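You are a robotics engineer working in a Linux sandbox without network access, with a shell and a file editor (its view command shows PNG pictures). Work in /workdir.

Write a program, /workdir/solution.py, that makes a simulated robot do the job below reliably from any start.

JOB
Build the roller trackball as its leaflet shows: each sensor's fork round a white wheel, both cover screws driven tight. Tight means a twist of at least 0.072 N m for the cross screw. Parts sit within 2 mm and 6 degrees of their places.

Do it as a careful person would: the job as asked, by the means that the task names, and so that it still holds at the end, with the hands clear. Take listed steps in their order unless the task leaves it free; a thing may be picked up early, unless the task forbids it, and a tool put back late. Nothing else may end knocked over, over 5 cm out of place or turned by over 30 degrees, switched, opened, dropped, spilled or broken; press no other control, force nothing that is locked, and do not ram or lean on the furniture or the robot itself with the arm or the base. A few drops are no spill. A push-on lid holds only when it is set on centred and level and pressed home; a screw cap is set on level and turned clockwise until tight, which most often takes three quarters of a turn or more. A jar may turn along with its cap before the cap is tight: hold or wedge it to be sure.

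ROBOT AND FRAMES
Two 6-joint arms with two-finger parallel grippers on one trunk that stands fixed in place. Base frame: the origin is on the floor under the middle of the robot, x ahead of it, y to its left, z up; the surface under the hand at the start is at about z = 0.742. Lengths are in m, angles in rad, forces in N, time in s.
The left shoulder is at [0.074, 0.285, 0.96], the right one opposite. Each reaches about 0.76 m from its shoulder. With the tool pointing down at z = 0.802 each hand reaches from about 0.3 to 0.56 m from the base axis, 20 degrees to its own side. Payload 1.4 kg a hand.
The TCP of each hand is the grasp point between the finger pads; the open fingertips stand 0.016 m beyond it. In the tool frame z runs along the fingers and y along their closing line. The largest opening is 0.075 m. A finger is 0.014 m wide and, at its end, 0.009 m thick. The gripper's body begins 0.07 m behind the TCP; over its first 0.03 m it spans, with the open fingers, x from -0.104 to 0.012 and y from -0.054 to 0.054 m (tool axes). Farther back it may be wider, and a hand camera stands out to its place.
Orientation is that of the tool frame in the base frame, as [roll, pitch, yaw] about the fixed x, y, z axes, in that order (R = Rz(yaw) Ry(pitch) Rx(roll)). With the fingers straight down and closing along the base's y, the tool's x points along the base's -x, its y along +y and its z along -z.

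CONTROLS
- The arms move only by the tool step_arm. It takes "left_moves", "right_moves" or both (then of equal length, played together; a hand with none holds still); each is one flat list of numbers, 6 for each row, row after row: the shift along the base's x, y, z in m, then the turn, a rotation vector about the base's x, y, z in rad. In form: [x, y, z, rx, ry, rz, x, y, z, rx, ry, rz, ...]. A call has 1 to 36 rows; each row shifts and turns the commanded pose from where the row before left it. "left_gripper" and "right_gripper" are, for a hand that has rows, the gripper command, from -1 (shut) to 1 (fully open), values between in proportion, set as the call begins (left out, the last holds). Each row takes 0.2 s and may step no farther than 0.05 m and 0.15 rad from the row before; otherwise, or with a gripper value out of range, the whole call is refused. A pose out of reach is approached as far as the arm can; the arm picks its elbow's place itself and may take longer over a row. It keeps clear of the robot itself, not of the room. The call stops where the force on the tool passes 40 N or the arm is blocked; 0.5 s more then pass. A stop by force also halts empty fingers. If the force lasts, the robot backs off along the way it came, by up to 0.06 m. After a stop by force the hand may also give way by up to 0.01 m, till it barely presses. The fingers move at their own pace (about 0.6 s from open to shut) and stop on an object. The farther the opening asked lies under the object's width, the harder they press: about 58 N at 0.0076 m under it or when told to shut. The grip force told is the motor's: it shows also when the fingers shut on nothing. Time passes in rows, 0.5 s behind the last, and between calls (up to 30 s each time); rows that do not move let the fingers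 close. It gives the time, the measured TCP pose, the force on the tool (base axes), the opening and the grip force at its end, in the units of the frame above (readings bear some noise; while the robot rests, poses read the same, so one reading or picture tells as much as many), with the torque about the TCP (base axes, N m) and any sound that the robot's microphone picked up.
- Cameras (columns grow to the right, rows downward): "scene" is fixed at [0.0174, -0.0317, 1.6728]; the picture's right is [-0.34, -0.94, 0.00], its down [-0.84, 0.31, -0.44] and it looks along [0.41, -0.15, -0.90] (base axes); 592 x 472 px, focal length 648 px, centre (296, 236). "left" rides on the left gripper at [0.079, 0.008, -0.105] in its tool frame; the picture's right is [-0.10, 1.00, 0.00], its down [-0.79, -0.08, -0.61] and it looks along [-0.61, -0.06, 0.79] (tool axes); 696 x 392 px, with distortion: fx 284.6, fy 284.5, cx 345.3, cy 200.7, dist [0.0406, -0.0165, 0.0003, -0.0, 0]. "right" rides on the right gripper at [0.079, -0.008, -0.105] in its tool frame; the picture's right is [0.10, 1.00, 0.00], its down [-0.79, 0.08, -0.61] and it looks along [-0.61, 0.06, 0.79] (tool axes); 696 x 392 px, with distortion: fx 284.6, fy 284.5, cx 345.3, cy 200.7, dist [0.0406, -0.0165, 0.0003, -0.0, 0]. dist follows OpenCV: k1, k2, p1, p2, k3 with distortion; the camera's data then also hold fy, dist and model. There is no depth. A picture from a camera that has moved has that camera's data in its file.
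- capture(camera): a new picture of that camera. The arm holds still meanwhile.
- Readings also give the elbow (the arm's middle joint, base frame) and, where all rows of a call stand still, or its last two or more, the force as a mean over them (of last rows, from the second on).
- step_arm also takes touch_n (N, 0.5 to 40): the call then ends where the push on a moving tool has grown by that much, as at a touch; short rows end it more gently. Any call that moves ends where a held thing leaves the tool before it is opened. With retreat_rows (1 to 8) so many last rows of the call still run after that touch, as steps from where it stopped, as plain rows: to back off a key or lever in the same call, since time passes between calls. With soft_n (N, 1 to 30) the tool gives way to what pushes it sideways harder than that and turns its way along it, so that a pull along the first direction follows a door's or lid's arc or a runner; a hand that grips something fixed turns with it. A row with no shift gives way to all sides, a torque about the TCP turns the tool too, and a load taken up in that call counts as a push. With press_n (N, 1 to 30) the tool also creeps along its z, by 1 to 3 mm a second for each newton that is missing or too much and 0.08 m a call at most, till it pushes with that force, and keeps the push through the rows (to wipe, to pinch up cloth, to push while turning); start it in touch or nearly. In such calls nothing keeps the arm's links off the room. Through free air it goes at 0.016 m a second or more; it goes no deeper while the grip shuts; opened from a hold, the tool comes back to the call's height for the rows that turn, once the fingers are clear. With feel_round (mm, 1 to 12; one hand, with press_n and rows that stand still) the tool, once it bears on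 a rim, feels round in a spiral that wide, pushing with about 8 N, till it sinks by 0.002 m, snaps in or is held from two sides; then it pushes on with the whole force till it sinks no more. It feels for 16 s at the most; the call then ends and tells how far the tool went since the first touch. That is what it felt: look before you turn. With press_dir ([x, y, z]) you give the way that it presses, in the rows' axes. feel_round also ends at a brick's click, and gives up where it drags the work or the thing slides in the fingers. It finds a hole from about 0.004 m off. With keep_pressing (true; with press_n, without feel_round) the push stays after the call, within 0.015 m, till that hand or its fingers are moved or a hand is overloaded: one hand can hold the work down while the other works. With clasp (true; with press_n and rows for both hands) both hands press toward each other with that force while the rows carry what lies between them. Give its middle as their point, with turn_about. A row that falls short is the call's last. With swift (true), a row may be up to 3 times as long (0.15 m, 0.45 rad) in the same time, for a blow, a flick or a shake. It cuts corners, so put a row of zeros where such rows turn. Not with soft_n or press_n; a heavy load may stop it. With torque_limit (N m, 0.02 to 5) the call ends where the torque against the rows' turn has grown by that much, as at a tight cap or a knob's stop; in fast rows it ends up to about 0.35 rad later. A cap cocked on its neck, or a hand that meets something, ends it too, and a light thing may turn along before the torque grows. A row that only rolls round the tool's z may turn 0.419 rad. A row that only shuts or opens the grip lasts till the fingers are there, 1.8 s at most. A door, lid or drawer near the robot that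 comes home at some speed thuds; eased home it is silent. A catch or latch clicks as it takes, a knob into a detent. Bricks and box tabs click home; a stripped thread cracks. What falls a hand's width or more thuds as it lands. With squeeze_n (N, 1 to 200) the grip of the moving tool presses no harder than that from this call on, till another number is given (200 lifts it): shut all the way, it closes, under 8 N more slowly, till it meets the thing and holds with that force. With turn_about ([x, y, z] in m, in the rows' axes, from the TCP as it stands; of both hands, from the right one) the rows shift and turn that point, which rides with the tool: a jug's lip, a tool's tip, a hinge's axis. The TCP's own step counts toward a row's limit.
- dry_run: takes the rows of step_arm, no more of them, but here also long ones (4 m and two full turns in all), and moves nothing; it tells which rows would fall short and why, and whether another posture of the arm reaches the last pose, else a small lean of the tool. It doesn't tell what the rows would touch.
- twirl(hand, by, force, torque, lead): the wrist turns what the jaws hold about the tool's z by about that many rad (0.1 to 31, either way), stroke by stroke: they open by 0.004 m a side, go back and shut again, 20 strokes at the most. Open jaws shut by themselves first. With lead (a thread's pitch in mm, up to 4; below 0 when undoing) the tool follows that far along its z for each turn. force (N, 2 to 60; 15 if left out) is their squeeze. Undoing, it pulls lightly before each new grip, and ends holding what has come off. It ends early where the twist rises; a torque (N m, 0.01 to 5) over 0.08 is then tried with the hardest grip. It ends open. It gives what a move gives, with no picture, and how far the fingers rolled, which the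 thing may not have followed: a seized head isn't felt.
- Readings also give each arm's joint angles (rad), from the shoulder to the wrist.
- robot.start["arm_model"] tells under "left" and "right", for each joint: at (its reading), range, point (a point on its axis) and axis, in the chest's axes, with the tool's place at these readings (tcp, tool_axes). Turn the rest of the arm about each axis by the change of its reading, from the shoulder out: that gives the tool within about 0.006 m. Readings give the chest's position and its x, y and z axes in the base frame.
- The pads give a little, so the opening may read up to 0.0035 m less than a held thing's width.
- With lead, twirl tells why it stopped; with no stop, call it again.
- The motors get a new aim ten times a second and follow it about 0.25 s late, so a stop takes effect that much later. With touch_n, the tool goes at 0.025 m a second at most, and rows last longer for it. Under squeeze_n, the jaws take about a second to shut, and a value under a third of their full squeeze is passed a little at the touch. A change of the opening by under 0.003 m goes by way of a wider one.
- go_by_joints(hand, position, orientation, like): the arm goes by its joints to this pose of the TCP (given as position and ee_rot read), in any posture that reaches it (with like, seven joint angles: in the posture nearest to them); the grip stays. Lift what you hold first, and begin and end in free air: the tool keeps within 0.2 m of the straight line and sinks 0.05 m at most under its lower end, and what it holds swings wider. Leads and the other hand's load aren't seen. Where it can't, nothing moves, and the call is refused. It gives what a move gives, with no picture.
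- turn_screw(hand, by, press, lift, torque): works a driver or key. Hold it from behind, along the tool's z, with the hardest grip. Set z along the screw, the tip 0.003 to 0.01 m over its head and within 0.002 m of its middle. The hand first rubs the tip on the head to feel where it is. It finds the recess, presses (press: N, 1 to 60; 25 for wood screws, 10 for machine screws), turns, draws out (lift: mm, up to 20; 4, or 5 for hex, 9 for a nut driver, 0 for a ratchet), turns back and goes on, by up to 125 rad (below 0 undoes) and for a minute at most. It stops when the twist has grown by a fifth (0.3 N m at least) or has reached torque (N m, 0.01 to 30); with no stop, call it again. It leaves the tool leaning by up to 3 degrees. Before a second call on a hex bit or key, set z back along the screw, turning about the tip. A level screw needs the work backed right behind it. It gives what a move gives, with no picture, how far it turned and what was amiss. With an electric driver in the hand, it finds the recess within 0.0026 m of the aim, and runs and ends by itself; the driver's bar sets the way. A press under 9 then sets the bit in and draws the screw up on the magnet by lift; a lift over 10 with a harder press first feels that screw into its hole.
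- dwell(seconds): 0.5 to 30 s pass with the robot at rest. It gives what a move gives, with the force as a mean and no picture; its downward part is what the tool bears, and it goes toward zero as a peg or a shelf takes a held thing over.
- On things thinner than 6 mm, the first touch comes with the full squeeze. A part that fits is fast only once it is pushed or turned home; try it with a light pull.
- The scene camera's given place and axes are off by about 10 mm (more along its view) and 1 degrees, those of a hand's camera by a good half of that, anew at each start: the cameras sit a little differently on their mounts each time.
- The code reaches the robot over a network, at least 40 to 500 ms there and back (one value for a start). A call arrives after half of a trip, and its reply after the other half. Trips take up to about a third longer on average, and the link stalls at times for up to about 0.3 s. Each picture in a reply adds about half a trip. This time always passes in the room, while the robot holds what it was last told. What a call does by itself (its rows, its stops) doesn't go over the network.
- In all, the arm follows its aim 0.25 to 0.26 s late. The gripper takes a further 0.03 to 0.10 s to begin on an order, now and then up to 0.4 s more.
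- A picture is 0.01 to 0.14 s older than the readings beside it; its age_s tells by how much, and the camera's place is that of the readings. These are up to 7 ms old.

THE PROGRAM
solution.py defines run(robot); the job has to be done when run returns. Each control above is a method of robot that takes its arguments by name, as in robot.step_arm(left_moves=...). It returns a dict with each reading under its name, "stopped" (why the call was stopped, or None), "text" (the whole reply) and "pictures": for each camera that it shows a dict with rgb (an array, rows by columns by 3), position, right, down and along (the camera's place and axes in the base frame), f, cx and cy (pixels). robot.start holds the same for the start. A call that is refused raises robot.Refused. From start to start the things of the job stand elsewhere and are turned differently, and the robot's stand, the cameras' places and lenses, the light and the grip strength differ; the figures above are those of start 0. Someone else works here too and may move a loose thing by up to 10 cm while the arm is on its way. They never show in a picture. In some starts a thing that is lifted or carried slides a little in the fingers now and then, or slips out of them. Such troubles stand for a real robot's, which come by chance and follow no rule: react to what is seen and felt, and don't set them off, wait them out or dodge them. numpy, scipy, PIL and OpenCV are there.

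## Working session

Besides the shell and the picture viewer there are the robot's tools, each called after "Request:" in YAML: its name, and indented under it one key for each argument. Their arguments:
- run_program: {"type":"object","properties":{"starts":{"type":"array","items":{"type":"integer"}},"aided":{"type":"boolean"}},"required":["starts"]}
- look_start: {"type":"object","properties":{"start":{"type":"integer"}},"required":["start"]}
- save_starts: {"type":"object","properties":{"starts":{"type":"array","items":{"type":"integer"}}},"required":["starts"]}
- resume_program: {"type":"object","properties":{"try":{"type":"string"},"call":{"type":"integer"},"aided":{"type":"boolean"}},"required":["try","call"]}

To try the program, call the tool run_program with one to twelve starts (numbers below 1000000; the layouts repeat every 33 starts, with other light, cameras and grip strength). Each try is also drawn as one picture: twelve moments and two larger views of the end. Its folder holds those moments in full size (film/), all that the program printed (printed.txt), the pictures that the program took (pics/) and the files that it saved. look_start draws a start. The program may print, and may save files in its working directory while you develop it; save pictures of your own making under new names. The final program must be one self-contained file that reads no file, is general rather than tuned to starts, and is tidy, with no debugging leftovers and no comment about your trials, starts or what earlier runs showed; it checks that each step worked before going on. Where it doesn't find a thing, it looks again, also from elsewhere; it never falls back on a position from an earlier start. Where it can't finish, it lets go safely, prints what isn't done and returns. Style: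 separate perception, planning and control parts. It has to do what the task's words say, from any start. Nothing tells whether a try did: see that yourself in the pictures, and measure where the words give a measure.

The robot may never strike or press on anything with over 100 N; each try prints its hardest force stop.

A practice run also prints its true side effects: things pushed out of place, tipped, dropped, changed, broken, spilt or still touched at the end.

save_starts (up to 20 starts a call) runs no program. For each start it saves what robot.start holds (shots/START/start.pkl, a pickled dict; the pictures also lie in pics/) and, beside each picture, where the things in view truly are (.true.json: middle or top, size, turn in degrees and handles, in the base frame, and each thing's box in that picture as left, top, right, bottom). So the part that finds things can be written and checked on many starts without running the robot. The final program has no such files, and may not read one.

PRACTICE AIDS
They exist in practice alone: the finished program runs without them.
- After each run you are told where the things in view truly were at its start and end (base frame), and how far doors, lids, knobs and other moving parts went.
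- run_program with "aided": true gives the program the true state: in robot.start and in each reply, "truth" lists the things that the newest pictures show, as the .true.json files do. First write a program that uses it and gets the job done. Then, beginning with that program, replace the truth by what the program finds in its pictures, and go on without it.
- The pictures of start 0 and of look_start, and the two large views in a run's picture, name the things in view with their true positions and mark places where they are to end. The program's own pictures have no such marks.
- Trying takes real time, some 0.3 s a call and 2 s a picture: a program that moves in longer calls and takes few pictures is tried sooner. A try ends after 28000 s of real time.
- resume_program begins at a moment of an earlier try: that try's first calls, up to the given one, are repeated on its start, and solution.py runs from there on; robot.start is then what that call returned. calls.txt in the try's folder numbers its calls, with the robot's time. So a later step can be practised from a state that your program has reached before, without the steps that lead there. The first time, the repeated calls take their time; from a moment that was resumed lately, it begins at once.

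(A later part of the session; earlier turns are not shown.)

```bash
cd /workdir && cat src/d_match.py src/e_world.py
```

```text
# ======================================================================================
# Perception
# ======================================================================================

class Picture:
    """A hand camera's picture, with its colours scaled so that the table has its usual tint."""

    def __init__(self, data, gain=np.ones(3)):
        self.rgb = data["rgb"].astype(np.float32) / 255 * np.float32(gain)
        self.focal = np.array([data["f"], data.get("fy", data["f"])])
        self.centre = np.array([data["cx"], data["cy"]])
        self.distortion = np.array(data.get("dist", np.zeros(5)), float)
        self.height, self.width = self.rgb.shape[:2]
        self.softened = {}

    def rebalance(self, gain):
        self.rgb, self.softened = self.rgb * np.float32(gain), {}

    def project(self, points):
        """Pixels of points that are given in the camera's frame."""
        x, y = np.moveaxis(points[..., :2] / np.maximum(points[..., 2:], 1e-3), -1, 0)
        k1, k2, p1, p2, k3 = self.distortion
        r2 = np.minimum(x * x + y * y, 3.0)
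        scale = 1 + r2 * (k1 + r2 * (k2 + r2 * k3))
        bent = np.stack([x * scale + 2 * p1 * x * y + p2 * (r2 + 2 * x * x),
                         y * scale + 2 * p2 * x * y + p1 * (r2 + 2 * y * y)], -1)
        return bent * self.focal + self.centre

    def rays(self, pixels):
        """Unit rays, in the camera's frame, through pixels."""
        pixels = np.asarray(pixels, float).reshape(-1, 2)
        rays = np.c_[(pixels - self.centre) / self.focal, np.ones(len(pixels))]
        for _ in range(4):
            rays[:, :2] += (pixels - self.project(rays)) / self.focal
        return unit(rays)

    def holds(self, pixels, margin=3):
        return ((pixels > margin) & (pixels < [self.width - 1 - margin, self.height - 1 - margin])).all(-1)

    def sample(self, pixels, blur=0.0):
        """Colours at a two-dimensional array of pixels."""
        if blur not in self.softened:
            self.softened[blur] = cv2.GaussianBlur(self.rgb, (0, 0), blur) if blur else self.rgb
        return cv2.remap(self.softened[blur], pixels.astype(np.float32), None, cv2.INTER_LINEAR,
                         borderMode=cv2.BORDER_REPLICATE)


def cast_into(bodies, rays, up):
    """Depth and expected colour along camera rays; bodies are (shape, pose in the camera's frame)."""
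    depth = np.full(len(rays), np.inf)
    colour = np.tile(COLOURS["table"], (len(rays), 1))
    for shape, frame in bodies:
        reach, piece, normal = shape.cast(inverse(frame)[:3, 3], rays @ frame[:3, :3])
        hit = reach < depth
        light = 0.55 + 0.45 * np.clip(normal[hit] @ (up @ frame[:3, :3]), 0, 1)
        depth[hit] = reach[hit]
        colour[hit] = np.array([COLOURS[name] for name in shape.materials])[piece[hit]] * light[:, None]
    return depth, colour


class Edges:
    """The edges that a shape should show in a picture, with the change of colour across each."""

    def __init__(self, picture, shape, frame, others, up):
        self.picture = picture
        index = shape.outline(inverse(frame)[:3, 3])
        points = apply(frame, shape.points[index])
        tangents = shape.tangents[index] @ frame[:3, :3].T
        sideways = np.cross(tangents, unit(points))
        keep = (points[:, 2] > 0.02) & picture.holds(picture.project(points)) & (np.linalg.norm(sideways, axis=1) > 0.2)
        index, points, tangents, sideways = index[keep], points[keep], tangents[keep], unit(sideways[keep])
        rays, count = unit(points), len(points)
        aside = sideways * 0.7 / picture.focal[0]
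        depth, colour = cast_into([(shape, frame)] + list(others),
                                  unit(np.vstack([rays, rays - aside, rays + aside])), up)
        before, after = colour[count:2 * count], colour[2 * count:]
        change = (after - before) / (0.25 + (after + before).mean(1, keepdims=True) / 2)
        change = change + 1.0 * (change - change.mean(1, keepdims=True))
        shiny = np.isnan(change[:, 0])
        depth = depth.reshape(3, count) - np.linalg.norm(points, axis=1)
        stepped = np.abs(np.minimum(depth[1], 1) - np.minimum(depth[2], 1)) > 1.5 * MM
        plain = np.isnan(before[:, 0]) != np.isnan(after[:, 0])
        keep = (depth[0] > -0.15 * MM) & np.where(shiny, stepped | plain, np.linalg.norm(change, axis=1) > 0.42)
        self.index, self.shiny = index[keep], shiny[keep]
        self.change = unit(np.where(shiny[:, None], 1.0, change)[keep])
        self.points = shape.points[self.index]
        self.pixels = picture.project(points[keep])
        along = unit(picture.project(points[keep] + 1e-4 * tangents[keep]) - self.pixels)
        self.normals = np.c_[-along[:, 1], along[:, 0]]
        flip = ((picture.project(points[keep] + 1e-4 * sideways[keep]) - self.pixels) * self.normals).sum(1) < 0
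        self.normals[flip] *= -1

    def response(self, reach, blur):
        """How well the picture shows each edge, at offsets along its normal."""
        offsets = np.arange(-reach - 1, reach + 1.01, 0.5)
        line = self.pixels[:, None] + offsets[None, :, None] * self.normals[:, None]
        along = self.normals[:, None, ::-1] * [1, -1]
        profile = sum(self.picture.sample(line + k * along, blur) for k in (-0.9, 0, 0.9)) / 3
        slope = (profile[:, 2:] - profile[:, :-2]) * (1 + blur) / (0.25 + profile.mean((1, 2)))[:, None, None]
        response = np.einsum("nkc,nc->nk", slope, self.change)
        response[self.shiny] = np.linalg.norm(slope[self.shiny], axis=2)
        return offsets[1:-1], response

    def search(self, reach, blur):
        """Finds each edge's nearest strong match: sets its offset (pixels) and its weight."""
        offsets, response = self.response(reach, blur)
        left, middle, right = response[:, :-2], response[:, 1:-1], response[:, 2:]
        merit = np.where((middle >= left) & (middle > right), np.clip(middle, 0, 0.6), 0)
        best = (merit * np.exp(-0.5 * (offsets[1:-1] / (0.7 * reach)) ** 2)).argmax(1)
        rows = np.arange(len(best))
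        left, middle, right = left[rows, best], middle[rows, best], right[rows, best]
        self.offsets = offsets[1:-1][best] + np.clip(0.25 * (right - left) / np.maximum(2 * middle - left - right, 1e-6), -0.5, 0.5)
        self.weights = np.clip((merit[rows, best] - 0.04) / 0.16, 0, 1)
        self.targets = self.pixels + self.offsets[:, None] * self.normals

    def best_shift(self, reach):
        """The shift of the whole outline, in pixels, at which the picture agrees with it most."""
        offsets, response = self.response(int(1.42 * reach) + 1, 1.0)
        response = np.clip(response, -0.1, 0.3)
        grid = np.array(list(itertools.product(np.arange(-reach, reach + 0.1), repeat=2)))
        column = np.rint((self.normals @ grid.T - offsets[0]) * 2).astype(int)
        merit = np.take_along_axis(response, column, 1).sum(0)
        return grid[(merit * (1 - 0.1 * (grid ** 2).sum(1) / reach ** 2)).argmax()]

    def misfit(self, frame):
        """Residuals (pixels) at a pose, and their derivatives by a step in the shape's own frame."""
        points = apply(frame, self.points)
        residuals = ((self.picture.project(points) - self.targets) * self.normals).sum(1)
        scaled = self.normals * self.picture.focal / points[:, 2:]
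        gradient = np.c_[scaled, -(scaled * points[:, :2]).sum(1) / points[:, 2]] @ frame[:3, :3]
        return residuals, np.c_[gradient, np.cross(self.points, gradient)]


class Fit:
    """A shape's pose in a camera's frame, how sure it is, and what share of its edges was found."""

    def __init__(self, frame, information=np.zeros((6, 6)), share=0.0, count=0):
        self.frame, self.information, self.share, self.count = frame, information, share, count


def fit_shape(picture, shape, guess, spread, others=(), up=None, reach=6, start=None):
    """Refines a guessed pose; spread is its uncertainty (six values or a covariance, own frame)."""
    up = guess[:3, 2] if up is None else up
    prior = np.linalg.inv(np.diag(np.square(spread)) if np.ndim(spread) == 1 else spread)
    frame, swell = guess if start is None else start, 0.0
    for stage, (width, blur) in enumerate([(4, 1.0) if reach else (2, 0.6), (2.5, 0.6), (1.5, 0.0), (1.5, 0.0)]):
        edges = Edges(picture, shape, frame, others, up)
        if len(edges.index) < 8:
            return Fit(guess)
        slid = np.zeros(len(edges.index))
        if stage == 0 and reach > 2:
            slide = edges.best_shift(reach)
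            edges.pixels, slid = edges.pixels + slide, edges.normals @ slide
        edges.search(width, blur)
        polarity = np.where(edges.shiny, 0, edges.change.sum(1) / np.sqrt(3))
        noise = 0.25 * np.sqrt(1 + len(edges.index) / 25) * (1 + blur)
        for iteration in range(5):
            residuals, slopes = edges.misfit(frame)
            residuals = residuals + swell * polarity
            judged = residuals + slid if iteration == 0 else residuals
            weights = edges.weights / (1 + (judged / (0.3 * width)) ** 2) ** 2 / noise ** 2
            slopes = np.c_[slopes, polarity]
            normal = slopes.T @ (slopes * weights[:, None])
            pull = slopes.T @ (residuals * weights) + np.r_[prior @ step_of(inverse(guess) @ frame), swell * 25]
            normal[6, 6] += 25
            information = normal[:6, :6] - np.outer(normal[6, :6], normal[6, :6]) / normal[6, 6]
            normal[:6, :6] += prior
            step = -np.linalg.solve(normal, pull)
            frame, swell = frame @ nudge(step), swell + step[6]
    found = edges.weights * (np.abs(residuals) < 0.8)
    return Fit(frame, information, found.mean() / shape.clarity, found.sum())


def refit(picture, shape, guess, spread, others, up, reach, start=None):
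    """Fits once with a wide search and, where that was wide, again from its result."""
    fit = fit_shape(picture, shape, guess, spread, others, up, reach, start)
    return fit_shape(picture, shape, guess, spread, others, up, 3, fit.frame) if reach > 4 else fit


class Thing:
    """A thing's shape and its pose, in the base frame or on the thing or hand that carries it."""

    seat, grip, confirmed, tight = None, None, False, False

    def __init__(self, name, shape, frame=None, carrier=None):
        self.name, self.shape, self.carrier = name, shape, carrier
        self.lost, self.frame = frame is None, np.eye(4) if frame is None else frame

    def where(self):
        return self.frame if self.carrier is None else self.carrier.where() @ self.frame

    def root(self):
        """The thing on the table, or the hand, that bears this one."""
        return self.carrier.root() if isinstance(self.carrier, Thing) else self.carrier or self

    def hand_over(self, carrier):
        """Changes the carrier and keeps the place."""
        self.frame = self.where() if carrier is None else inverse(carrier.where()) @ self.where()
        self.carrier = carrier

    def lose(self):
        """Notes that the place is only where the thing was last."""
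        self.hand_over(None)
        self.lost = True

    def hold(self, hand, grip, place):
        """Takes the thing as gripped at a place; the jaws centre and square what they close on."""
        offset = step_of(inverse(hand.where()) @ place @ grip.frame) * [1, 0, 1, 0, 1, self.shape in (COVER, HOUSING)]
        self.carrier, self.frame, self.grip = hand, nudge(offset) @ inverse(grip.frame), grip
        self.seat, self.confirmed = None, False

    def correct(self, step):
        self.frame = self.frame @ nudge(step)


class Hand:
    """Where a hand truly is: its joint readings, their errors, and its camera's true mount."""

    # A joint's error has a lasting part, a part that grows with its angle, and a passing part.
    LASTING = np.array([20, 30, 30, 50, 50, 60]) * 1e-3
    GROWING = np.array([25, 30, 30, 30, 30, 20]) * 1e-3
    PASSING = np.array([4, 6, 6, 6, 5, 5]) * 1e-3
    USUAL = np.array([0.5, 0.5, 1.6, 1.0, 1.57, 0.0])
    lost = False

    def __init__(self, name, start):
        self.name = name
        self.chain = Chain(start["arm_model"][name], np.array(start["chest position"]))
        self.errors = np.zeros(18)
        self.note(start)
        self.last_seen = self.read
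        data = start["pictures"][name]
        axes = Rotation.from_matrix(np.array([data["right"], data["down"], data["along"]]).T).as_matrix()
        self.mount = inverse(self.chain.tool_at(self.read)) @ pose(data["position"], axes)
        self.mount_spread, self.first_picture = None, Picture(data)
        self.gain = np.ones(3)

    def note(self, reply):
        tool = pose(reply[self.name + "_position"], Rotation.from_euler("xyz", reply[self.name + "_ee_rot"]).as_matrix())
        self.read, self.opening = self.chain.solve(tool), reply[self.name + "_width"]

    def true_of(self, read):
        return read + self.errors[:6] + self.errors[6:12] * (read - self.USUAL) + self.errors[12:]

    def read_of(self, joints):
        return (joints - self.errors[:6] - self.errors[12:] + self.errors[6:12] * self.USUAL) / (1 + self.errors[6:12])

    def joints(self):
        return self.true_of(self.read)

    def where(self):
        return self.chain.tool_at(self.joints())

    def shape(self):
        return jaws(round(self.opening / MM * 2) / 2)

    def correct(self, step):
        self.errors += step

    def sensitivity(self, read, frame):
        """How a frame that moves with the hand changes, in its own axes, with each of the errors."""
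        joints = self.true_of(read)
        moving = adjoint(inverse(frame) @ pose(self.chain.tool_at(joints)[:3, 3])) @ self.chain.jacobian(joints)
        return np.hstack([moving, moving * (read - self.USUAL), moving])

    def calibrate(self, picture):
        """Works out the camera's mount from how it sees the fingers."""
        guess, spread, starts = inverse(self.mount), self.mount_spread, [(0, 3)]
        if spread is None:
            spread = adjoint(self.mount) @ np.diag(np.square([4e-3, 4e-3, 10e-3, 0.01, 0.01, 0.01])) @ adjoint(self.mount).T
            starts = [(depth, 30) for depth in range(-18, 19, 6)]
        fit = max((refit(picture, self.shape(), guess, spread, (), -guess[:3, 2], reach, shift(z=depth * MM) @ guess)
                   for depth, reach in starts), key=lambda fit: fit.share)
        if fit.share > 0.52:
            self.mount = inverse(fit.frame)
            self.mount_spread = np.linalg.inv(np.linalg.inv(spread) + 0.5 * fit.information)


class View:
    """A picture together with the hand that took it and the readings of that moment."""

    def __init__(self, hand, picture):
        self.hand, self.picture = hand, picture
        self.read, self.jaws, self.seen = hand.read, hand.shape(), set()

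    def open(self):
        return open_pixels(self)

    def tints(self):
        return tints_of(self)

    def joints(self):
        return self.hand.true_of(self.read)

    def camera(self):
        return self.hand.chain.tool_at(self.joints()) @ self.hand.mount

    def takes_in(self, points):
        """Which of some rows of points, in the camera's frame, lie in the picture and not behind the hand's own fingers."""
        pixels = self.picture.project(points).astype(np.float32)
        return (cv2.remap(self.open, pixels, None, cv2.INTER_NEAREST) > 0) & (points[..., 2] > 0.02)

    def shows(self, points):
        return self.takes_in(apply(inverse(self.camera()), points)[None])[0]


class World:
    """What the program believes: a Kalman filter over the arms' errors and the things on the table and in the hands."""

    LYING = np.array([0, 0, 0.2 * MM, 0.1 * DEG, 0.1 * DEG, 0])
    LEANING = np.array([0, 0, 5 * MM, 6 * DEG, 6 * DEG, 0])

    def __init__(self, start):
        self.hands = {name: Hand(name, start) for name in HANDS}
        self.things = {}
        self.slots = {}
        self.covariance = np.zeros((0, 0))
        for hand in self.hands.values():
            self.enrol(hand, np.r_[Hand.LASTING, Hand.GROWING, Hand.PASSING])

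    def enrol(self, owner, spread):
        """Starts afresh the filter's estimate of a hand or a thing, from deviations or a covariance."""
        if owner not in self.slots:
            self.slots[owner] = np.arange(len(spread)) + len(self.covariance)
            self.covariance = np.pad(self.covariance, (0, len(spread)))
        slot = self.slots[owner]
        self.covariance[slot], self.covariance[:, slot] = 0, 0
        self.covariance[np.ix_(slot, slot)] = spread if np.ndim(spread) == 2 else np.diag(np.square(spread))

    def present(self):
        """The things whose places are known."""
        return [thing for thing in self.things.values() if not thing.lost and not thing.root().lost]

    def floor_for(self, thing, place):
        """About how high the table, or what lies on it, would bear a thing at a place."""
        eye, across = np.r_[place[:2], TABLE + 1], np.linspace(-0.4, 0.4, 5) * np.ptp(thing.shape.corners, axis=0).max()
        rays = unit(np.array([(x, y, -1) for x in across for y in across]))
        depths = [other.shape.cast(apply(inverse(other.where()), eye), rays @ other.where()[:3, :3])[0]
                  for other in self.present() if other.carrier is None and other.shape in LARGE and other is not thing]
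        return eye[2] - np.percentile(np.min([np.ones(len(rays)), *depths], 0), 35)

    def other(self, hand):
        return next(other for other in self.hands.values() if other is not hand)

    def set_down(self, thing, slack=5 * MM, level=True):
        """Takes a thing as lying about where it is believed to be, level on the table or in some way on other things."""
        thing.hand_over(None)
        thing.lost = False
        spread = np.hypot(self.LYING if level else self.LEANING, [slack, slack, 0, 0, 0, slack * 10])
        self.enrol(thing, in_own_axes(thing.frame, spread))
        if thing.shape is DRIVER:
            self.loosen(thing, [0, 0, 1.5 * MM, 0, 2 * DEG, 0])
        if thing.shape is BALL:
            self.loosen(thing, [0, 0, 3 * MM, 0, 0, 0])

    def loosen(self, thing, spread):
        slot = self.slots[thing]
        self.covariance[slot, slot] += np.square(spread)

    def turn_over(self, thing, angle):
        """Turns the frame of a thing on the table about its upright axis, and its uncertainty with it."""
        slot, back = self.slots[thing], adjoint(turn(z=-angle))
        thing.frame = thing.frame @ turn(z=angle)
        self.covariance[slot] = back @ self.covariance[slot]
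        self.covariance[:, slot] = self.covariance[:, slot] @ back.T

    def age(self, view):
        """The passing part of an arm's errors fades as the arm moves on."""
        hand, slot = view.hand, self.slots[view.hand][12:]
        keep = np.exp(-np.abs(view.read - hand.last_seen).max() / 0.7 - 0.015)
        hand.last_seen = view.read
        hand.errors[12:] *= keep
        self.covariance[slot] *= keep
        self.covariance[:, slot] *= keep
        self.covariance[slot, slot] += (1 - keep ** 2) * Hand.PASSING ** 2

    def bodies(self, view, without=None):
        """Everything that may hide an edge, in the camera's frame."""
        back = inverse(view.camera())
        bodies = [(thing.shape, back @ thing.where()) for thing in self.present() if without is None or thing.name != without.name]
        other = self.other(view.hand)
        return bodies + [(other.shape(), back @ other.where()), (view.jaws, inverse(view.hand.mount))]

    def sensitivity(self, view, thing):
        """How the thing's pose in the picture changes with each entry of the filter."""
        matrix = np.zeros((6, len(self.covariance)))
        if thing in self.slots:
            matrix[:, self.slots[thing]] = np.eye(6)
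        if isinstance(thing.carrier, Hand):
            matrix[:, self.slots[thing.carrier]] = thing.carrier.sensitivity(thing.carrier.read, thing.where())
        matrix[:, self.slots[view.hand]] -= view.hand.sensitivity(view.read, thing.where())
        return matrix

    def doubt(self, view, thing):
        """The covariance of a thing's pose in a picture, in the thing's own frame."""
        matrix = self.sensitivity(view, thing)
        return matrix @ self.covariance @ matrix.T + np.diag(np.square([0.1 * MM] * 3 + [0.05 * DEG] * 3))

    def match(self, view, thing, spread, start=None, reach=3):
        """Fits a thing's shape to a picture, from where it is believed to be or from a pose near it; no belief changes."""
        back = inverse(view.camera())
        guess = back @ thing.where()
        if start is None:
            doubt = np.sqrt(np.diag(spread)[:3].max()) if np.ndim(spread) == 2 else max(spread[:3])
            reach = int(np.clip(2.5 * doubt * view.picture.focal[0] / np.linalg.norm(guess[:3, 3]), 3, 16))
        return refit(view.picture, thing.shape, guess, spread, self.bodies(view, thing), back[:3, 2], reach, start)

    def observe(self, view, thing, start=None, least=0.45, plenty=np.inf):
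        """Updates the filter from a thing if the picture shows the least share of its edges, or plenty of them."""
        matrix, spread = self.sensitivity(view, thing), self.doubt(view, thing)
        fit = self.match(view, thing, spread, start, 0)
        if fit.share < (least if fit.count < plenty else 0.25) or fit.count < 15:
            return None
        precision = np.linalg.inv(spread)
        gain = self.covariance @ matrix.T @ precision
        change = gain @ step_of(inverse(thing.where()) @ view.camera() @ fit.frame)
        self.covariance -= gain @ (spread - np.linalg.inv(precision + fit.information)) @ gain.T
        for owner, slot in self.slots.items():
            if not isinstance(getattr(owner, "carrier", None), Thing):
                owner.correct(change[slot])
        view.seen.add(thing)
        return fit

    def cross_check(self, view, thing):
        """Finds, from the side, how far a held thing is from the camera of the hand that holds it."""
        guess, doubt = inverse(view.camera()) @ thing.where(), self.doubt(view, thing)
        sight = unit((inverse(thing.frame) @ thing.carrier.mount)[:3, 3])
        depths = (0, -2, 2, -4, 4) if sight @ doubt[:3, :3] @ sight > MM ** 2 else (0,)
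        fit = max((self.match(view, thing, doubt, guess @ pose(sight * depth * MM)) for depth in depths), key=lambda fit: fit.count)
        return self.observe(view, thing, fit.frame, 0.33)

    def inspect(self, view, thing, spread, least=0.33):
        """Updates a thing's pose on its carrier; returns its fit if the picture shows it."""
        fit = self.match(view, thing, spread)
        if fit.share < least or fit.count < 10:
            return None
        thing.frame = inverse(thing.carrier.where()) @ view.camera() @ fit.frame
        return fit
```

```bash
cd /workdir && cat src/f_search.py src/g_survey.py
```

```text
UNSEEN, BARE, DARK, PALE, BLUE, GREEN, RED, OTHER = range(8)
TINTS = dict(grey=DARK, black=DARK, ring=DARK, rubber=DARK, chrome=DARK, cream=PALE, white=PALE, blue=BLUE,
             handle=BLUE, green=GREEN, red=RED)
AGREEMENT = np.maximum(np.eye(8), 0.1)
AGREEMENT[BARE, BARE + 1:] = AGREEMENT[BARE + 1:, BARE] = -0.3
AGREEMENT[:, UNSEEN] = 0.2
# From close by: how each class that is seen suits the one expected; round a small thing there may be shadows and other things.
CLOSE_TINTS = dict(black=DARK, zinc=DARK, green=GREEN, red=RED, seal=RED)
LIKENESS = {tint: np.float32(row) for tint, row in {
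    BARE: (0, 1, 0.6, 0.5, 1, -1, 0, 0.5), DARK: (0, -0.3, 1, 0.3, 0, -1, 0.3, 0), GREEN: (0, -1, -1, -1, -1, 1, -1, 0.3),
    RED: (0, -1, 0.2, -0.3, -1, -1, 1, 0), OTHER: (0, -0.3, 1, 1, -0.5, -1, 0.6, 1)}.items()}


class Grid:
    """Square cells over the part of the table that the arms can reach."""

    CORNER = np.array([0.05, -0.68])

    def __init__(self, cell):
        self.cell = cell
        self.size = (round(0.78 / cell), round(1.3 / cell))

    def places(self, cells):
        return self.CORNER + (np.asarray(cells) + 0.5) * self.cell

    def cells(self, places):
        index = ((np.asarray(places)[..., :2] - self.CORNER) / self.cell).astype(int)
        return np.clip(index[..., 0], 0, self.size[0] - 1), np.clip(index[..., 1], 0, self.size[1] - 1)

    def disc(self, radius):
        return cv2.getStructuringElement(cv2.MORPH_ELLIPSE, (2 * round(radius / self.cell) + 1,) * 2)


CHART = Grid(3 * MM)


def silhouette(picture, bodies, margin, tint=None):
    """The pixels that bodies (shape, pose in the camera's frame) cover, or only their pieces of one tint."""
    mask = np.zeros((picture.height, picture.width), np.uint8)
    for shape, frame in bodies:
        for points, material in shape.pieces:
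            points = apply(frame, points * MM)
            points = points[points[:, 2] > 0.01]
            if len(points) > 2 and tint in (None, TINTS.get(material)):
                pixels = np.clip(picture.project(points), -2000, 2000).round().astype(np.int32)
                cv2.fillConvexPoly(mask, cv2.convexHull(pixels), 1)
    return cv2.dilate(mask, np.ones((2 * margin + 1,) * 2, np.uint8)) > 0


def chart_of(view, image, height):
    """An image redrawn from above, as if all that it shows lay at one height over the table."""
    places = CHART.places(np.indices(CHART.size).reshape(2, -1).T)
    points = np.c_[places, np.full(len(places), TABLE + height)]
    camera = view.camera()
    local = apply(inverse(camera), points)
    pixels = view.picture.project(local)
    steep = np.linalg.norm(places - camera[:2, 3], axis=1) < 2.0 * (camera[2, 3] - TABLE)
    pixels[~steep | (local[:, 2] < 0.5 * np.linalg.norm(local, axis=1))] = -1
    return cv2.remap(image, pixels.reshape(*CHART.size, 2).astype(np.float32), None, cv2.INTER_NEAREST)


def open_pixels(view):
    """A mask of the pixels that the camera's own hand leaves free."""
    mask = silhouette(view.picture, [(view.jaws, inverse(view.hand.mount))], 5)
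    rows = np.flatnonzero(mask.mean(1) > 0.45)
    mask[rows[0] if len(rows) else -40:] = True
    return np.uint8(~mask)


def work_area(view):
    """The colours that a picture shows in the middle of the table."""
    rgb = chart_of(view, view.picture.rgb * view.open[..., None], 0)
    rows, columns = CHART.cells([(0.22, -0.5), (0.5, 0.3)])
    rgb = rgb[slice(*rows), slice(*columns)]
    return rgb[rgb.min(2) > 0.15]


def white_balance(views):
    """The gains that give the commonest colour in a camera's pictures the table's tint."""
    rgb = np.vstack([work_area(view) for view in views]) / COLOURS["table"]
    tint = np.log(rgb[:, [0, 2]] / rgb[:, 1:2])
    counts, reds, blues = np.histogram2d(*tint.T, bins=60, range=[(-0.3, 0.3)] * 2)
    red, blue = np.unravel_index(cv2.GaussianBlur(counts, (0, 0), 2).argmax(), counts.shape)
    usual = tint[np.linalg.norm(tint - [reds[red], blues[blue]], axis=1) < 0.06].mean(0)
    return np.exp([-usual[0], 0, -usual[1]])


def tints_of(view):
    """Sorts the pixels of a picture from high up into a few classes of colour."""
    rgb = work_area(view) / COLOURS["table"]
    plain = rgb[np.abs(np.log(rgb / rgb[:, 1:2])).max(1) < 0.05, 1]
    table = COLOURS["table"] * (np.percentile(plain, 60) if len(plain) > 50 else 1.0)
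    level = np.log(cv2.GaussianBlur(view.picture.rgb, (0, 0), 0.7) / table + 0.15)
    light, red, blue = level[..., 1], level[..., 0] - level[..., 1], level[..., 2] - level[..., 1]
    tints = np.select([view.open == 0, red > 0.55, (red < -0.18) & (blue < -0.15), (blue > 0.13) & (red < -0.06),
                       (red > 0.07) & (blue > -0.35) & (light > np.where(blue < -0.09, -0.5, 0.15)),
                       light < -0.8, np.abs(blue) > 0.16,
                       red > 0.04 + 0.04 * np.clip(light + 0.4, 0, 0.5)],
                      [UNSEEN, RED, GREEN, BLUE, PALE, DARK, OTHER, DARK], BARE)
    return tints.astype(np.uint8)


@functools.lru_cache(maxsize=None)
def sketch(shape):
    """A shape from above: points on it and round it, their classes of colour, and their weights."""
    low, high = shape.corners.min(0) - 14 * MM, shape.corners.max(0) + 14 * MM
    places = np.array(list(itertools.product(*(np.arange(low[k], high[k], 3.5 * MM) for k in (0, 1)))))
    depth, piece, _ = shape.cast(50 * UP, unit(np.c_[places, np.full(len(places), -50)]))
    tints = np.array([TINTS.get(shape.materials[index], OTHER) if index >= 0 else BARE for index in piece])
    heights = 50 - depth[piece >= 0]
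    gaps, nearest = cKDTree(places[piece >= 0]).query(places)
    keep = (tints != OTHER) & ((piece >= 0) | ((gaps > 6 * MM) & (gaps < 13 * MM)))
    weights = np.bincount(tints[keep])[tints[keep]] ** -0.5
    return np.c_[places, heights[nearest]][keep], tints[keep], weights / weights.sum()


def agreement(view, shape, frames):
    """How well a picture's colours agree with a shape at each of some poses."""
    points, expected, weights = sketch(shape)
    local = apply(inverse(view.camera()) @ np.array(frames), points)
    seen = cv2.remap(view.tints, view.picture.project(local).astype(np.float32), None, cv2.INTER_NEAREST)
    return AGREEMENT[expected, seen] @ weights


def propose_large(view, shape, lying):
    """Poses at which a large shape's colours agree with the picture, the best first."""
    points, expected, weights = sketch(shape)
    chart = chart_of(view, view.tints, apply(lying, points)[:, 2].mean())
    layers = {tint: cv2.blur(np.float32(AGREEMENT[tint, chart]), (3, 3))[::2, ::2] for tint in set(expected)}
    half = int(np.linalg.norm(points[:, :2], axis=1).max() / (2 * CHART.cell)) + 1
    yaws, scores = np.arange(0, 360, 7.5) * DEG, []
    for yaw in yaws:
        cells = np.rint(apply(turn(z=yaw), points)[:, :2] / (2 * CHART.cell)).astype(int) + half
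        scores.append(0)
        for tint, layer in layers.items():
            kernel = np.zeros((2 * half + 1,) * 2, np.float32)
            np.add.at(kernel, tuple(cells[expected == tint].T), weights[expected == tint])
            scores[-1] = scores[-1] + cv2.filter2D(layer, -1, kernel, borderType=cv2.BORDER_CONSTANT)
    scores, found = np.array(scores), []
    floor = max(0.42, 0.75 * scores.max())
    while len(found) < 4 and scores.max() > floor:
        index, row, column = np.unravel_index(scores.argmax(), scores.shape)
        scores[np.abs(wrap(yaws - yaws[index])) < 0.7, max(row - 10, 0):row + 11, max(column - 10, 0):column + 11] = 0
        frame = flat(*CHART.places((2 * row, 2 * column)), yaws[index])
        for step in (5, 5, 2.5, 2.5):
            tries = [frame @ spot(x, y, 0, 0.7 * yaw) for x, y, yaw in itertools.product((0, -step, step), repeat=3)]
            frame = tries[agreement(view, shape, np.array(tries) @ lying).argmax()]
        found.append(frame @ lying)
    return found


def propose_small(view, tints, tint, height, areas):
    """Places, at a height over the table, of the blobs of one colour and of a fitting area."""
    _, _, stats, middles = cv2.connectedComponentsWithStats(cv2.dilate(np.uint8(tints == tint), np.ones((2, 2))))
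    camera, found = view.camera(), []
    for (_, _, width, tall, area), middle in zip(stats[1:], middles[1:]):
        local = view.picture.rays(middle - 0.5)[0]
        ray = camera[:3, :3] @ local
        reach = (TABLE + height - camera[2, 3]) / min(ray[2], -1e-3)
        size = area * (reach / view.picture.focal[0]) ** 2 * local[2] ** 3
        if ray[2] < -0.42 and areas[0] < size / MM ** 2 < areas[1] and area > 0.3 * max(width, tall) ** 2:
            found.append(camera[:3, 3] + reach * ray)
    return found




def portrait(picture, shape, frame):
    """How a shape, at a pose in the camera's frame, should look: a patch's corner, its classes of colour and their weights."""
    corners = np.clip(picture.project(apply(frame, shape.corners)), -50, 750)
    corner = corners.min(0).astype(int) - 5
    size = corners.max(0).astype(int) + 7 - corner
    rays = picture.rays(np.indices(size).T + corner)
    piece = shape.cast(inverse(frame)[:3, 3], rays @ frame[:3, :3])[1].reshape(size[::-1])
    tints = np.array([CLOSE_TINTS.get(material, OTHER) for material in shape.materials] + [BARE])[piece]
    near = cv2.dilate(np.uint8(piece >= 0), np.ones((9, 9))) > 0
    weights = near * (np.bincount(tints[near], minlength=8)[tints] + 1.0) ** -0.5
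    return corner, tints, np.float32(weights / max(weights.sum(), 1e-9))


def likeness(view, tints, shape, frame, reach=0):
    """How well a small shape agrees with a picture's classes of colour at best, within some pixels of a pose, and where."""
    corner, expected, weights = portrait(view.picture, shape, frame)
    rows, columns = np.float32(np.indices(np.add(expected.shape, 2 * reach)) + corner[::-1, None, None] - reach)
    seen = cv2.remap(tints, columns, rows, cv2.INTER_NEAREST)
    scores = sum(cv2.matchTemplate(LIKENESS[tint][seen], weights * (expected == tint), cv2.TM_CCORR) for tint in np.unique(expected))
    slide = np.array(np.unravel_index(scores.argmax(), scores.shape))[::-1] - reach
    middle, up = apply(frame, shape.corners).mean(0), view.camera()[2, :3]
    ray = view.picture.rays(view.picture.project(middle) + slide)[0]
    return scores.max(), pose(ray * (middle @ up) / (ray @ up) - middle) @ frame


def are_alike(shape, first, second):
    """Whether a shape fills much the same space at two poses, apart from a shift."""
    first, second = (corners - corners.mean(0) for corners in (apply(first, shape.corners), apply(second, shape.corners)))
    return cKDTree(first).query(second)[0].max() < 0.085 * np.ptp(shape.corners, axis=0).max()
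def levelled(frame, lying=np.eye(4)):
    """The nearest pose at which a thing lies on the table in its usual way."""
    frame = frame @ inverse(lying)
    return flat(*frame[:2, 3], yaw_of(frame)) @ lying


def footprint(thing):
    outline = np.int32(CHART.cells(apply(thing.where(), thing.shape.corners)))[::-1].T.copy()
    return cv2.fillConvexPoly(np.zeros(CHART.size, np.uint8), cv2.convexHull(outline), 1) > 0


def large_patches(mask, area):
    _, labels, stats, _ = cv2.connectedComponentsWithStats(np.uint8(mask))
    return (labels > 0) & (stats[labels, cv2.CC_STAT_AREA] * CHART.cell ** 2 > area)


class Survey:
    """Finds the things of the job in views from high up, and charts whatever else is in the way."""

    PROPOSED = np.diag(np.square([5 * MM, 5 * MM, 1 * MM, 0.2 * DEG, 0.5 * DEG, 4 * DEG]))
    LEVEL = np.array([2 * MM, 2 * MM, 2 * MM, 2 * DEG, 2 * DEG, 5 * DEG])
    LEANING = np.array([4 * MM, 4 * MM, 5 * MM, 10 * DEG, 10 * DEG, 5 * DEG])

    def __init__(self, world):
        self.world, self.views = world, []
        self.heights = np.zeros(CHART.size)
        self.bare = np.zeros(CHART.size, bool)
        self.wall = -0.44

    def landmarks(self):
        """The large things that lie on the table, or should."""
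        return [thing for thing in self.world.things.values() if thing.carrier is None and thing.shape in LARGE]

    def take_in(self, views):
        """Works through a new set of views."""
        self.views = views
        for hand in self.world.hands.values():
            own = [view for view in views if view.hand is hand]
            if own and hand.mount_spread is None:
                hand.gain = white_balance(own)
                for view in own:
                    view.picture.rebalance(hand.gain)
                    hand.calibrate(view.picture)
                    del view.open
        unseen = set(self.landmarks())
        for least, things in ((0.62, self.landmarks()), (0.47, unseen)):
            for view in views if things else ():
                self.world.age(view)
                unseen -= {thing for thing in list(things) if self.sight(view, thing, least)}
        for thing in set(self.landmarks()) - unseen:
            thing.lost = False
            if thing.shape is COVER:
                self.find_holes(thing, views)

    def find_holes(self, cover, views):
        """Turns the believed cover by a right angle if the views are darker where its holes would then be."""
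        around = np.array(list(itertools.product(np.arange(-3, 3.1) * MM, np.arange(-3, 3.1) * MM, [0])))

        def shade(angle):
            holes = apply(cover.where() @ turn(z=angle), np.c_[SCREW_HOLES, (23.1, 23.1)] * MM)
            shades = [view.picture.sample(view.picture.project(apply(inverse(view.camera()), hole + around * scale))[None]).mean(-1)
                      for view in views for hole in holes[view.shows(holes)] for scale in (1, 3)]
            return np.median([near.min() / np.median(wide) for near, wide in zip(shades[::2], shades[1::2])] or [0.7])

        if shade(np.pi / 2) < shade(0):
            self.world.turn_over(cover, np.pi / 2)

    def sight(self, view, thing, least):
        """Looks for a large thing where it is believed to be, then all over the picture."""
        world, known = self.world, thing in self.world.slots
        if known:
            doubt = world.doubt(view, thing)
            if view.shows(apply(thing.where(), thing.shape.points)).mean() < 0.3 and not thing.lost:
                return False
            if np.diag(doubt)[:2].max() < (9 * MM) ** 2 and world.observe(view, thing, least=least - 0.08):
                return True
        lying = LYING_DRIVER if thing.shape is DRIVER else np.eye(4)
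        trials = [Thing(thing.name, thing.shape, frame) for frame in propose_large(view, thing.shape, lying)]
        fits = [world.match(view, trial, world.doubt(view, trial) + self.PROPOSED) for trial in trials]
        fit = max(fits, key=lambda fit: fit.share * np.sqrt(fit.count), default=None)
        if fit is None or fit.share < least or fit.count < 130:
            return False
        frame = view.camera() @ fit.frame
        if known and thing.shape is COVER and abs(wrap(yaw_of(frame) - yaw_of(thing.frame))) > 0.8:
            frame = frame @ turn(z=np.pi / 2 * np.round((yaw_of(thing.frame) - yaw_of(frame)) / (np.pi / 2)))
        step = step_of(inverse(thing.frame) @ frame) if known else None
        if not known or step @ np.linalg.solve(doubt + self.PROPOSED, step) > 25:
            thing.frame = levelled(frame, lying)
            world.set_down(thing, 0.05)
        return world.observe(view, thing, inverse(view.camera()) @ frame, least - 0.08) is not None

    def unexplained(self, view, tint=None):
        """A picture's classes of colour, without the pixels in which known things (or their pieces of a tint) show."""
        return np.where(silhouette(view.picture, self.world.bodies(view), 4, tint), np.uint8(UNSEEN), view.tints)

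    def blobs(self, tint, height, areas):
        """Places where the views agree on a blob of one colour that no known thing explains, the surest first."""
        sightings, charts = [], []
        for view in self.views:
            tints = self.unexplained(view, tint)
            sightings += propose_small(view, tints, tint, height, areas)
            charts.append(chart_of(view, tints, height))
        ranked = []
        while sightings:
            gaps = np.linalg.norm(np.array(sightings)[:, None] - sightings, axis=2)
            gaps = gaps[(gaps < 12 * MM).sum(1).argmax()]
            place = np.median(np.array(sightings)[gaps < 12 * MM], 0)
            open_views = sum(chart[CHART.cells(place)] != UNSEEN for chart in charts)
            ranked.append(((gaps < 12 * MM).sum() / (open_views + 1.5), place))
            sightings = [sighting for sighting, gap in zip(sightings, gaps) if gap > 20 * MM]
        return [place for merit, place in sorted(ranked, key=lambda entry: -entry[0]) if merit > 0.12]

    def recognise(self, views, thing, place, hints):
        """Finds a part near a place in the newest of some close views; returns whether it is not yet sure how it lies."""
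        (merit, level, fit), *rivals = self.identify(views, thing, place, hints)
        view, frame = views[-1], views[-1].camera() @ fit.frame
        if merit < 0.74:
            thing.lost = True
            return False
        confirmed = not thing.lost and are_alike(thing.shape, frame, thing.frame)
        if not confirmed:
            thing.frame = levelled(frame, RESTINGS[thing.shape][0][0]) if level else frame
            self.world.set_down(thing, level=level)
        self.world.observe(view, thing, pose(fit.frame[:3, 3], (inverse(view.camera()) @ thing.frame)[:3, :3]) if confirmed else fit.frame, 0.3)
        return not (confirmed or level or thing.shape is BALL) or any(
            rival > merit - 0.12 and not are_alike(thing.shape, other.frame, fit.frame) for rival, _, other in rivals)

    def identify(self, views, thing, place, hints):
        """The likeliest poses of a part near a place, the best first: merit, whether it lies as usual, and fit in the last view."""
        world, shape, cameras = self.world, thing.shape, np.array([view.camera() for view in views])
        charts = [np.where(silhouette(view.picture, [body for body in world.bodies(view, thing) if body[0] not in LARGE], 1),
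                           np.uint8(UNSEEN), view.tints) for view in views]

        def sketch_at(frames, reach):
            """The mean likeness near a pose for each view, and the poses at which it is found."""
            scores, frames = zip(*(likeness(view, tints, shape, inverse(camera) @ frame, reach)
                                   for view, tints, camera, frame in zip(views, charts, cameras, frames)))
            return np.mean(scores), cameras @ frames

        def best_of(tries):
            return max((sketch_at(frames, 4) for frames in tries), key=lambda entry: entry[0])[1]

        def set_on(floor, frames):
            """The poses moved along their lines of sight until the part's lowest point is at a height."""
            corners = apply(frames, shape.corners)
            sights = corners.mean(1) - cameras[:, :3, 3]
            return np.array([pose(sight * (floor - lowest) / sight[2]) for sight, lowest in zip(sights, corners[..., 2].min(1))]) @ frames

        floor, trials = world.floor_for(thing, place), []
        sketches = [(index > 0, *sketch_at([flat(*place[:2], yaw * DEG, floor) @ lying] * len(views), 70))
                    for index, (lying, yaws) in enumerate(RESTINGS[shape]) for yaw in range(0, yaws, 10)]
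        for rare, _, frames in sorted(sketches, key=lambda entry: 0.06 * entry[0] - entry[1]):
            if len(trials) < 7 and all(np.linalg.norm(gap_between(trial[2][0], frames[0])[3:]) > 0.25 for trial in trials):
                floor = world.floor_for(thing, apply(frames[-1], shape.corners).mean(0))
                level = not rare and floor < TABLE + MM
                frames = best_of(set_on(floor + height * MM, frames) for height in ((0,) if level else (0, -5, 5, 10)))
                trials.append((rare, level, best_of(frames @ turn(*frames[0, 2, :3] * yaw * DEG) for yaw in (0, -2, 2, -4, 4))))
        found = []
        for rare, level, frames in trials + [(False, False, [hint] * len(views)) for hint in hints]:
            merits, fits = zip(*(self.judge(view, tints, Thing(thing.name, shape, frame), level)
                                 for view, tints, frame in zip(views, charts, frames)))
            found.append((np.mean(merits) - 0.06 * rare, level, fits[-1]))
        return sorted(found, key=lambda entry: -entry[0])

    def judge(self, view, tints, trial, level):
        """The merit, by colours and edges, of the best fit near a part's pose; and that fit."""
        spread = self.world.doubt(view, trial) + in_own_axes(trial.frame, self.LEVEL if level else self.LEANING)
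        fits = [self.world.match(view, trial, spread, inverse(view.camera()) @ trial.frame, reach) for reach in (0, 3)]
        return max(((min(likeness(view, tints, trial.shape, fit.frame)[0] + 0.3 * min(fit.share, 1.1), 0.3 + 1.2 * fit.share), fit)
                    for fit in fits), key=lambda entry: entry[0])

    def chart(self):
        """Charts the bare table, how high the things may be that hide the rest of it, and the wall at its right end."""
        bare, busy = np.zeros(CHART.size, bool), np.zeros(CHART.size, bool)
        for view in self.views:
            chart = chart_of(view, self.unexplained(view), 0)
            bare |= cv2.morphologyEx(np.uint8(chart == BARE), cv2.MORPH_OPEN, CHART.disc(9 * MM)) > 0
            busy |= chart > BARE
        for thing in [thing for thing in self.world.present() if thing.carrier is None]:
            bare |= cv2.dilate(np.uint8(footprint(thing)), CHART.disc(12 * MM)) > 0
        far = CHART.places(np.indices(CHART.size).transpose(1, 2, 0))[..., 0] > 0.62
        bare &= ~far | large_patches(bare, 0.01)
        solid = np.uint8((busy | far) & ~bare & (np.cumsum(bare, 0) > 8))
        solid = cv2.morphologyEx(solid, cv2.MORPH_OPEN, CHART.disc(12 * MM))
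        depth = cv2.distanceTransform(solid, cv2.DIST_L2, 5) * CHART.cell
        signs = large_patches(solid & far, 0.02)
        for row in range(len(signs) - 2, 0, -1):
            signs[row] |= signs[row + 1] & (solid[row] > 0)
        depth = np.maximum(depth, np.cumsum(signs, 0) * CHART.cell)
        self.heights = np.minimum(np.maximum(np.minimum(6 * depth, 0.04), 2.75 * depth), 0.27)
        middle = bare[slice(*CHART.cells([(0.3, 0), (0.5, 0)])[0])]
        self.bare, self.wall = bare, CHART.places((0, np.median(middle.argmax(1))))[1]
```

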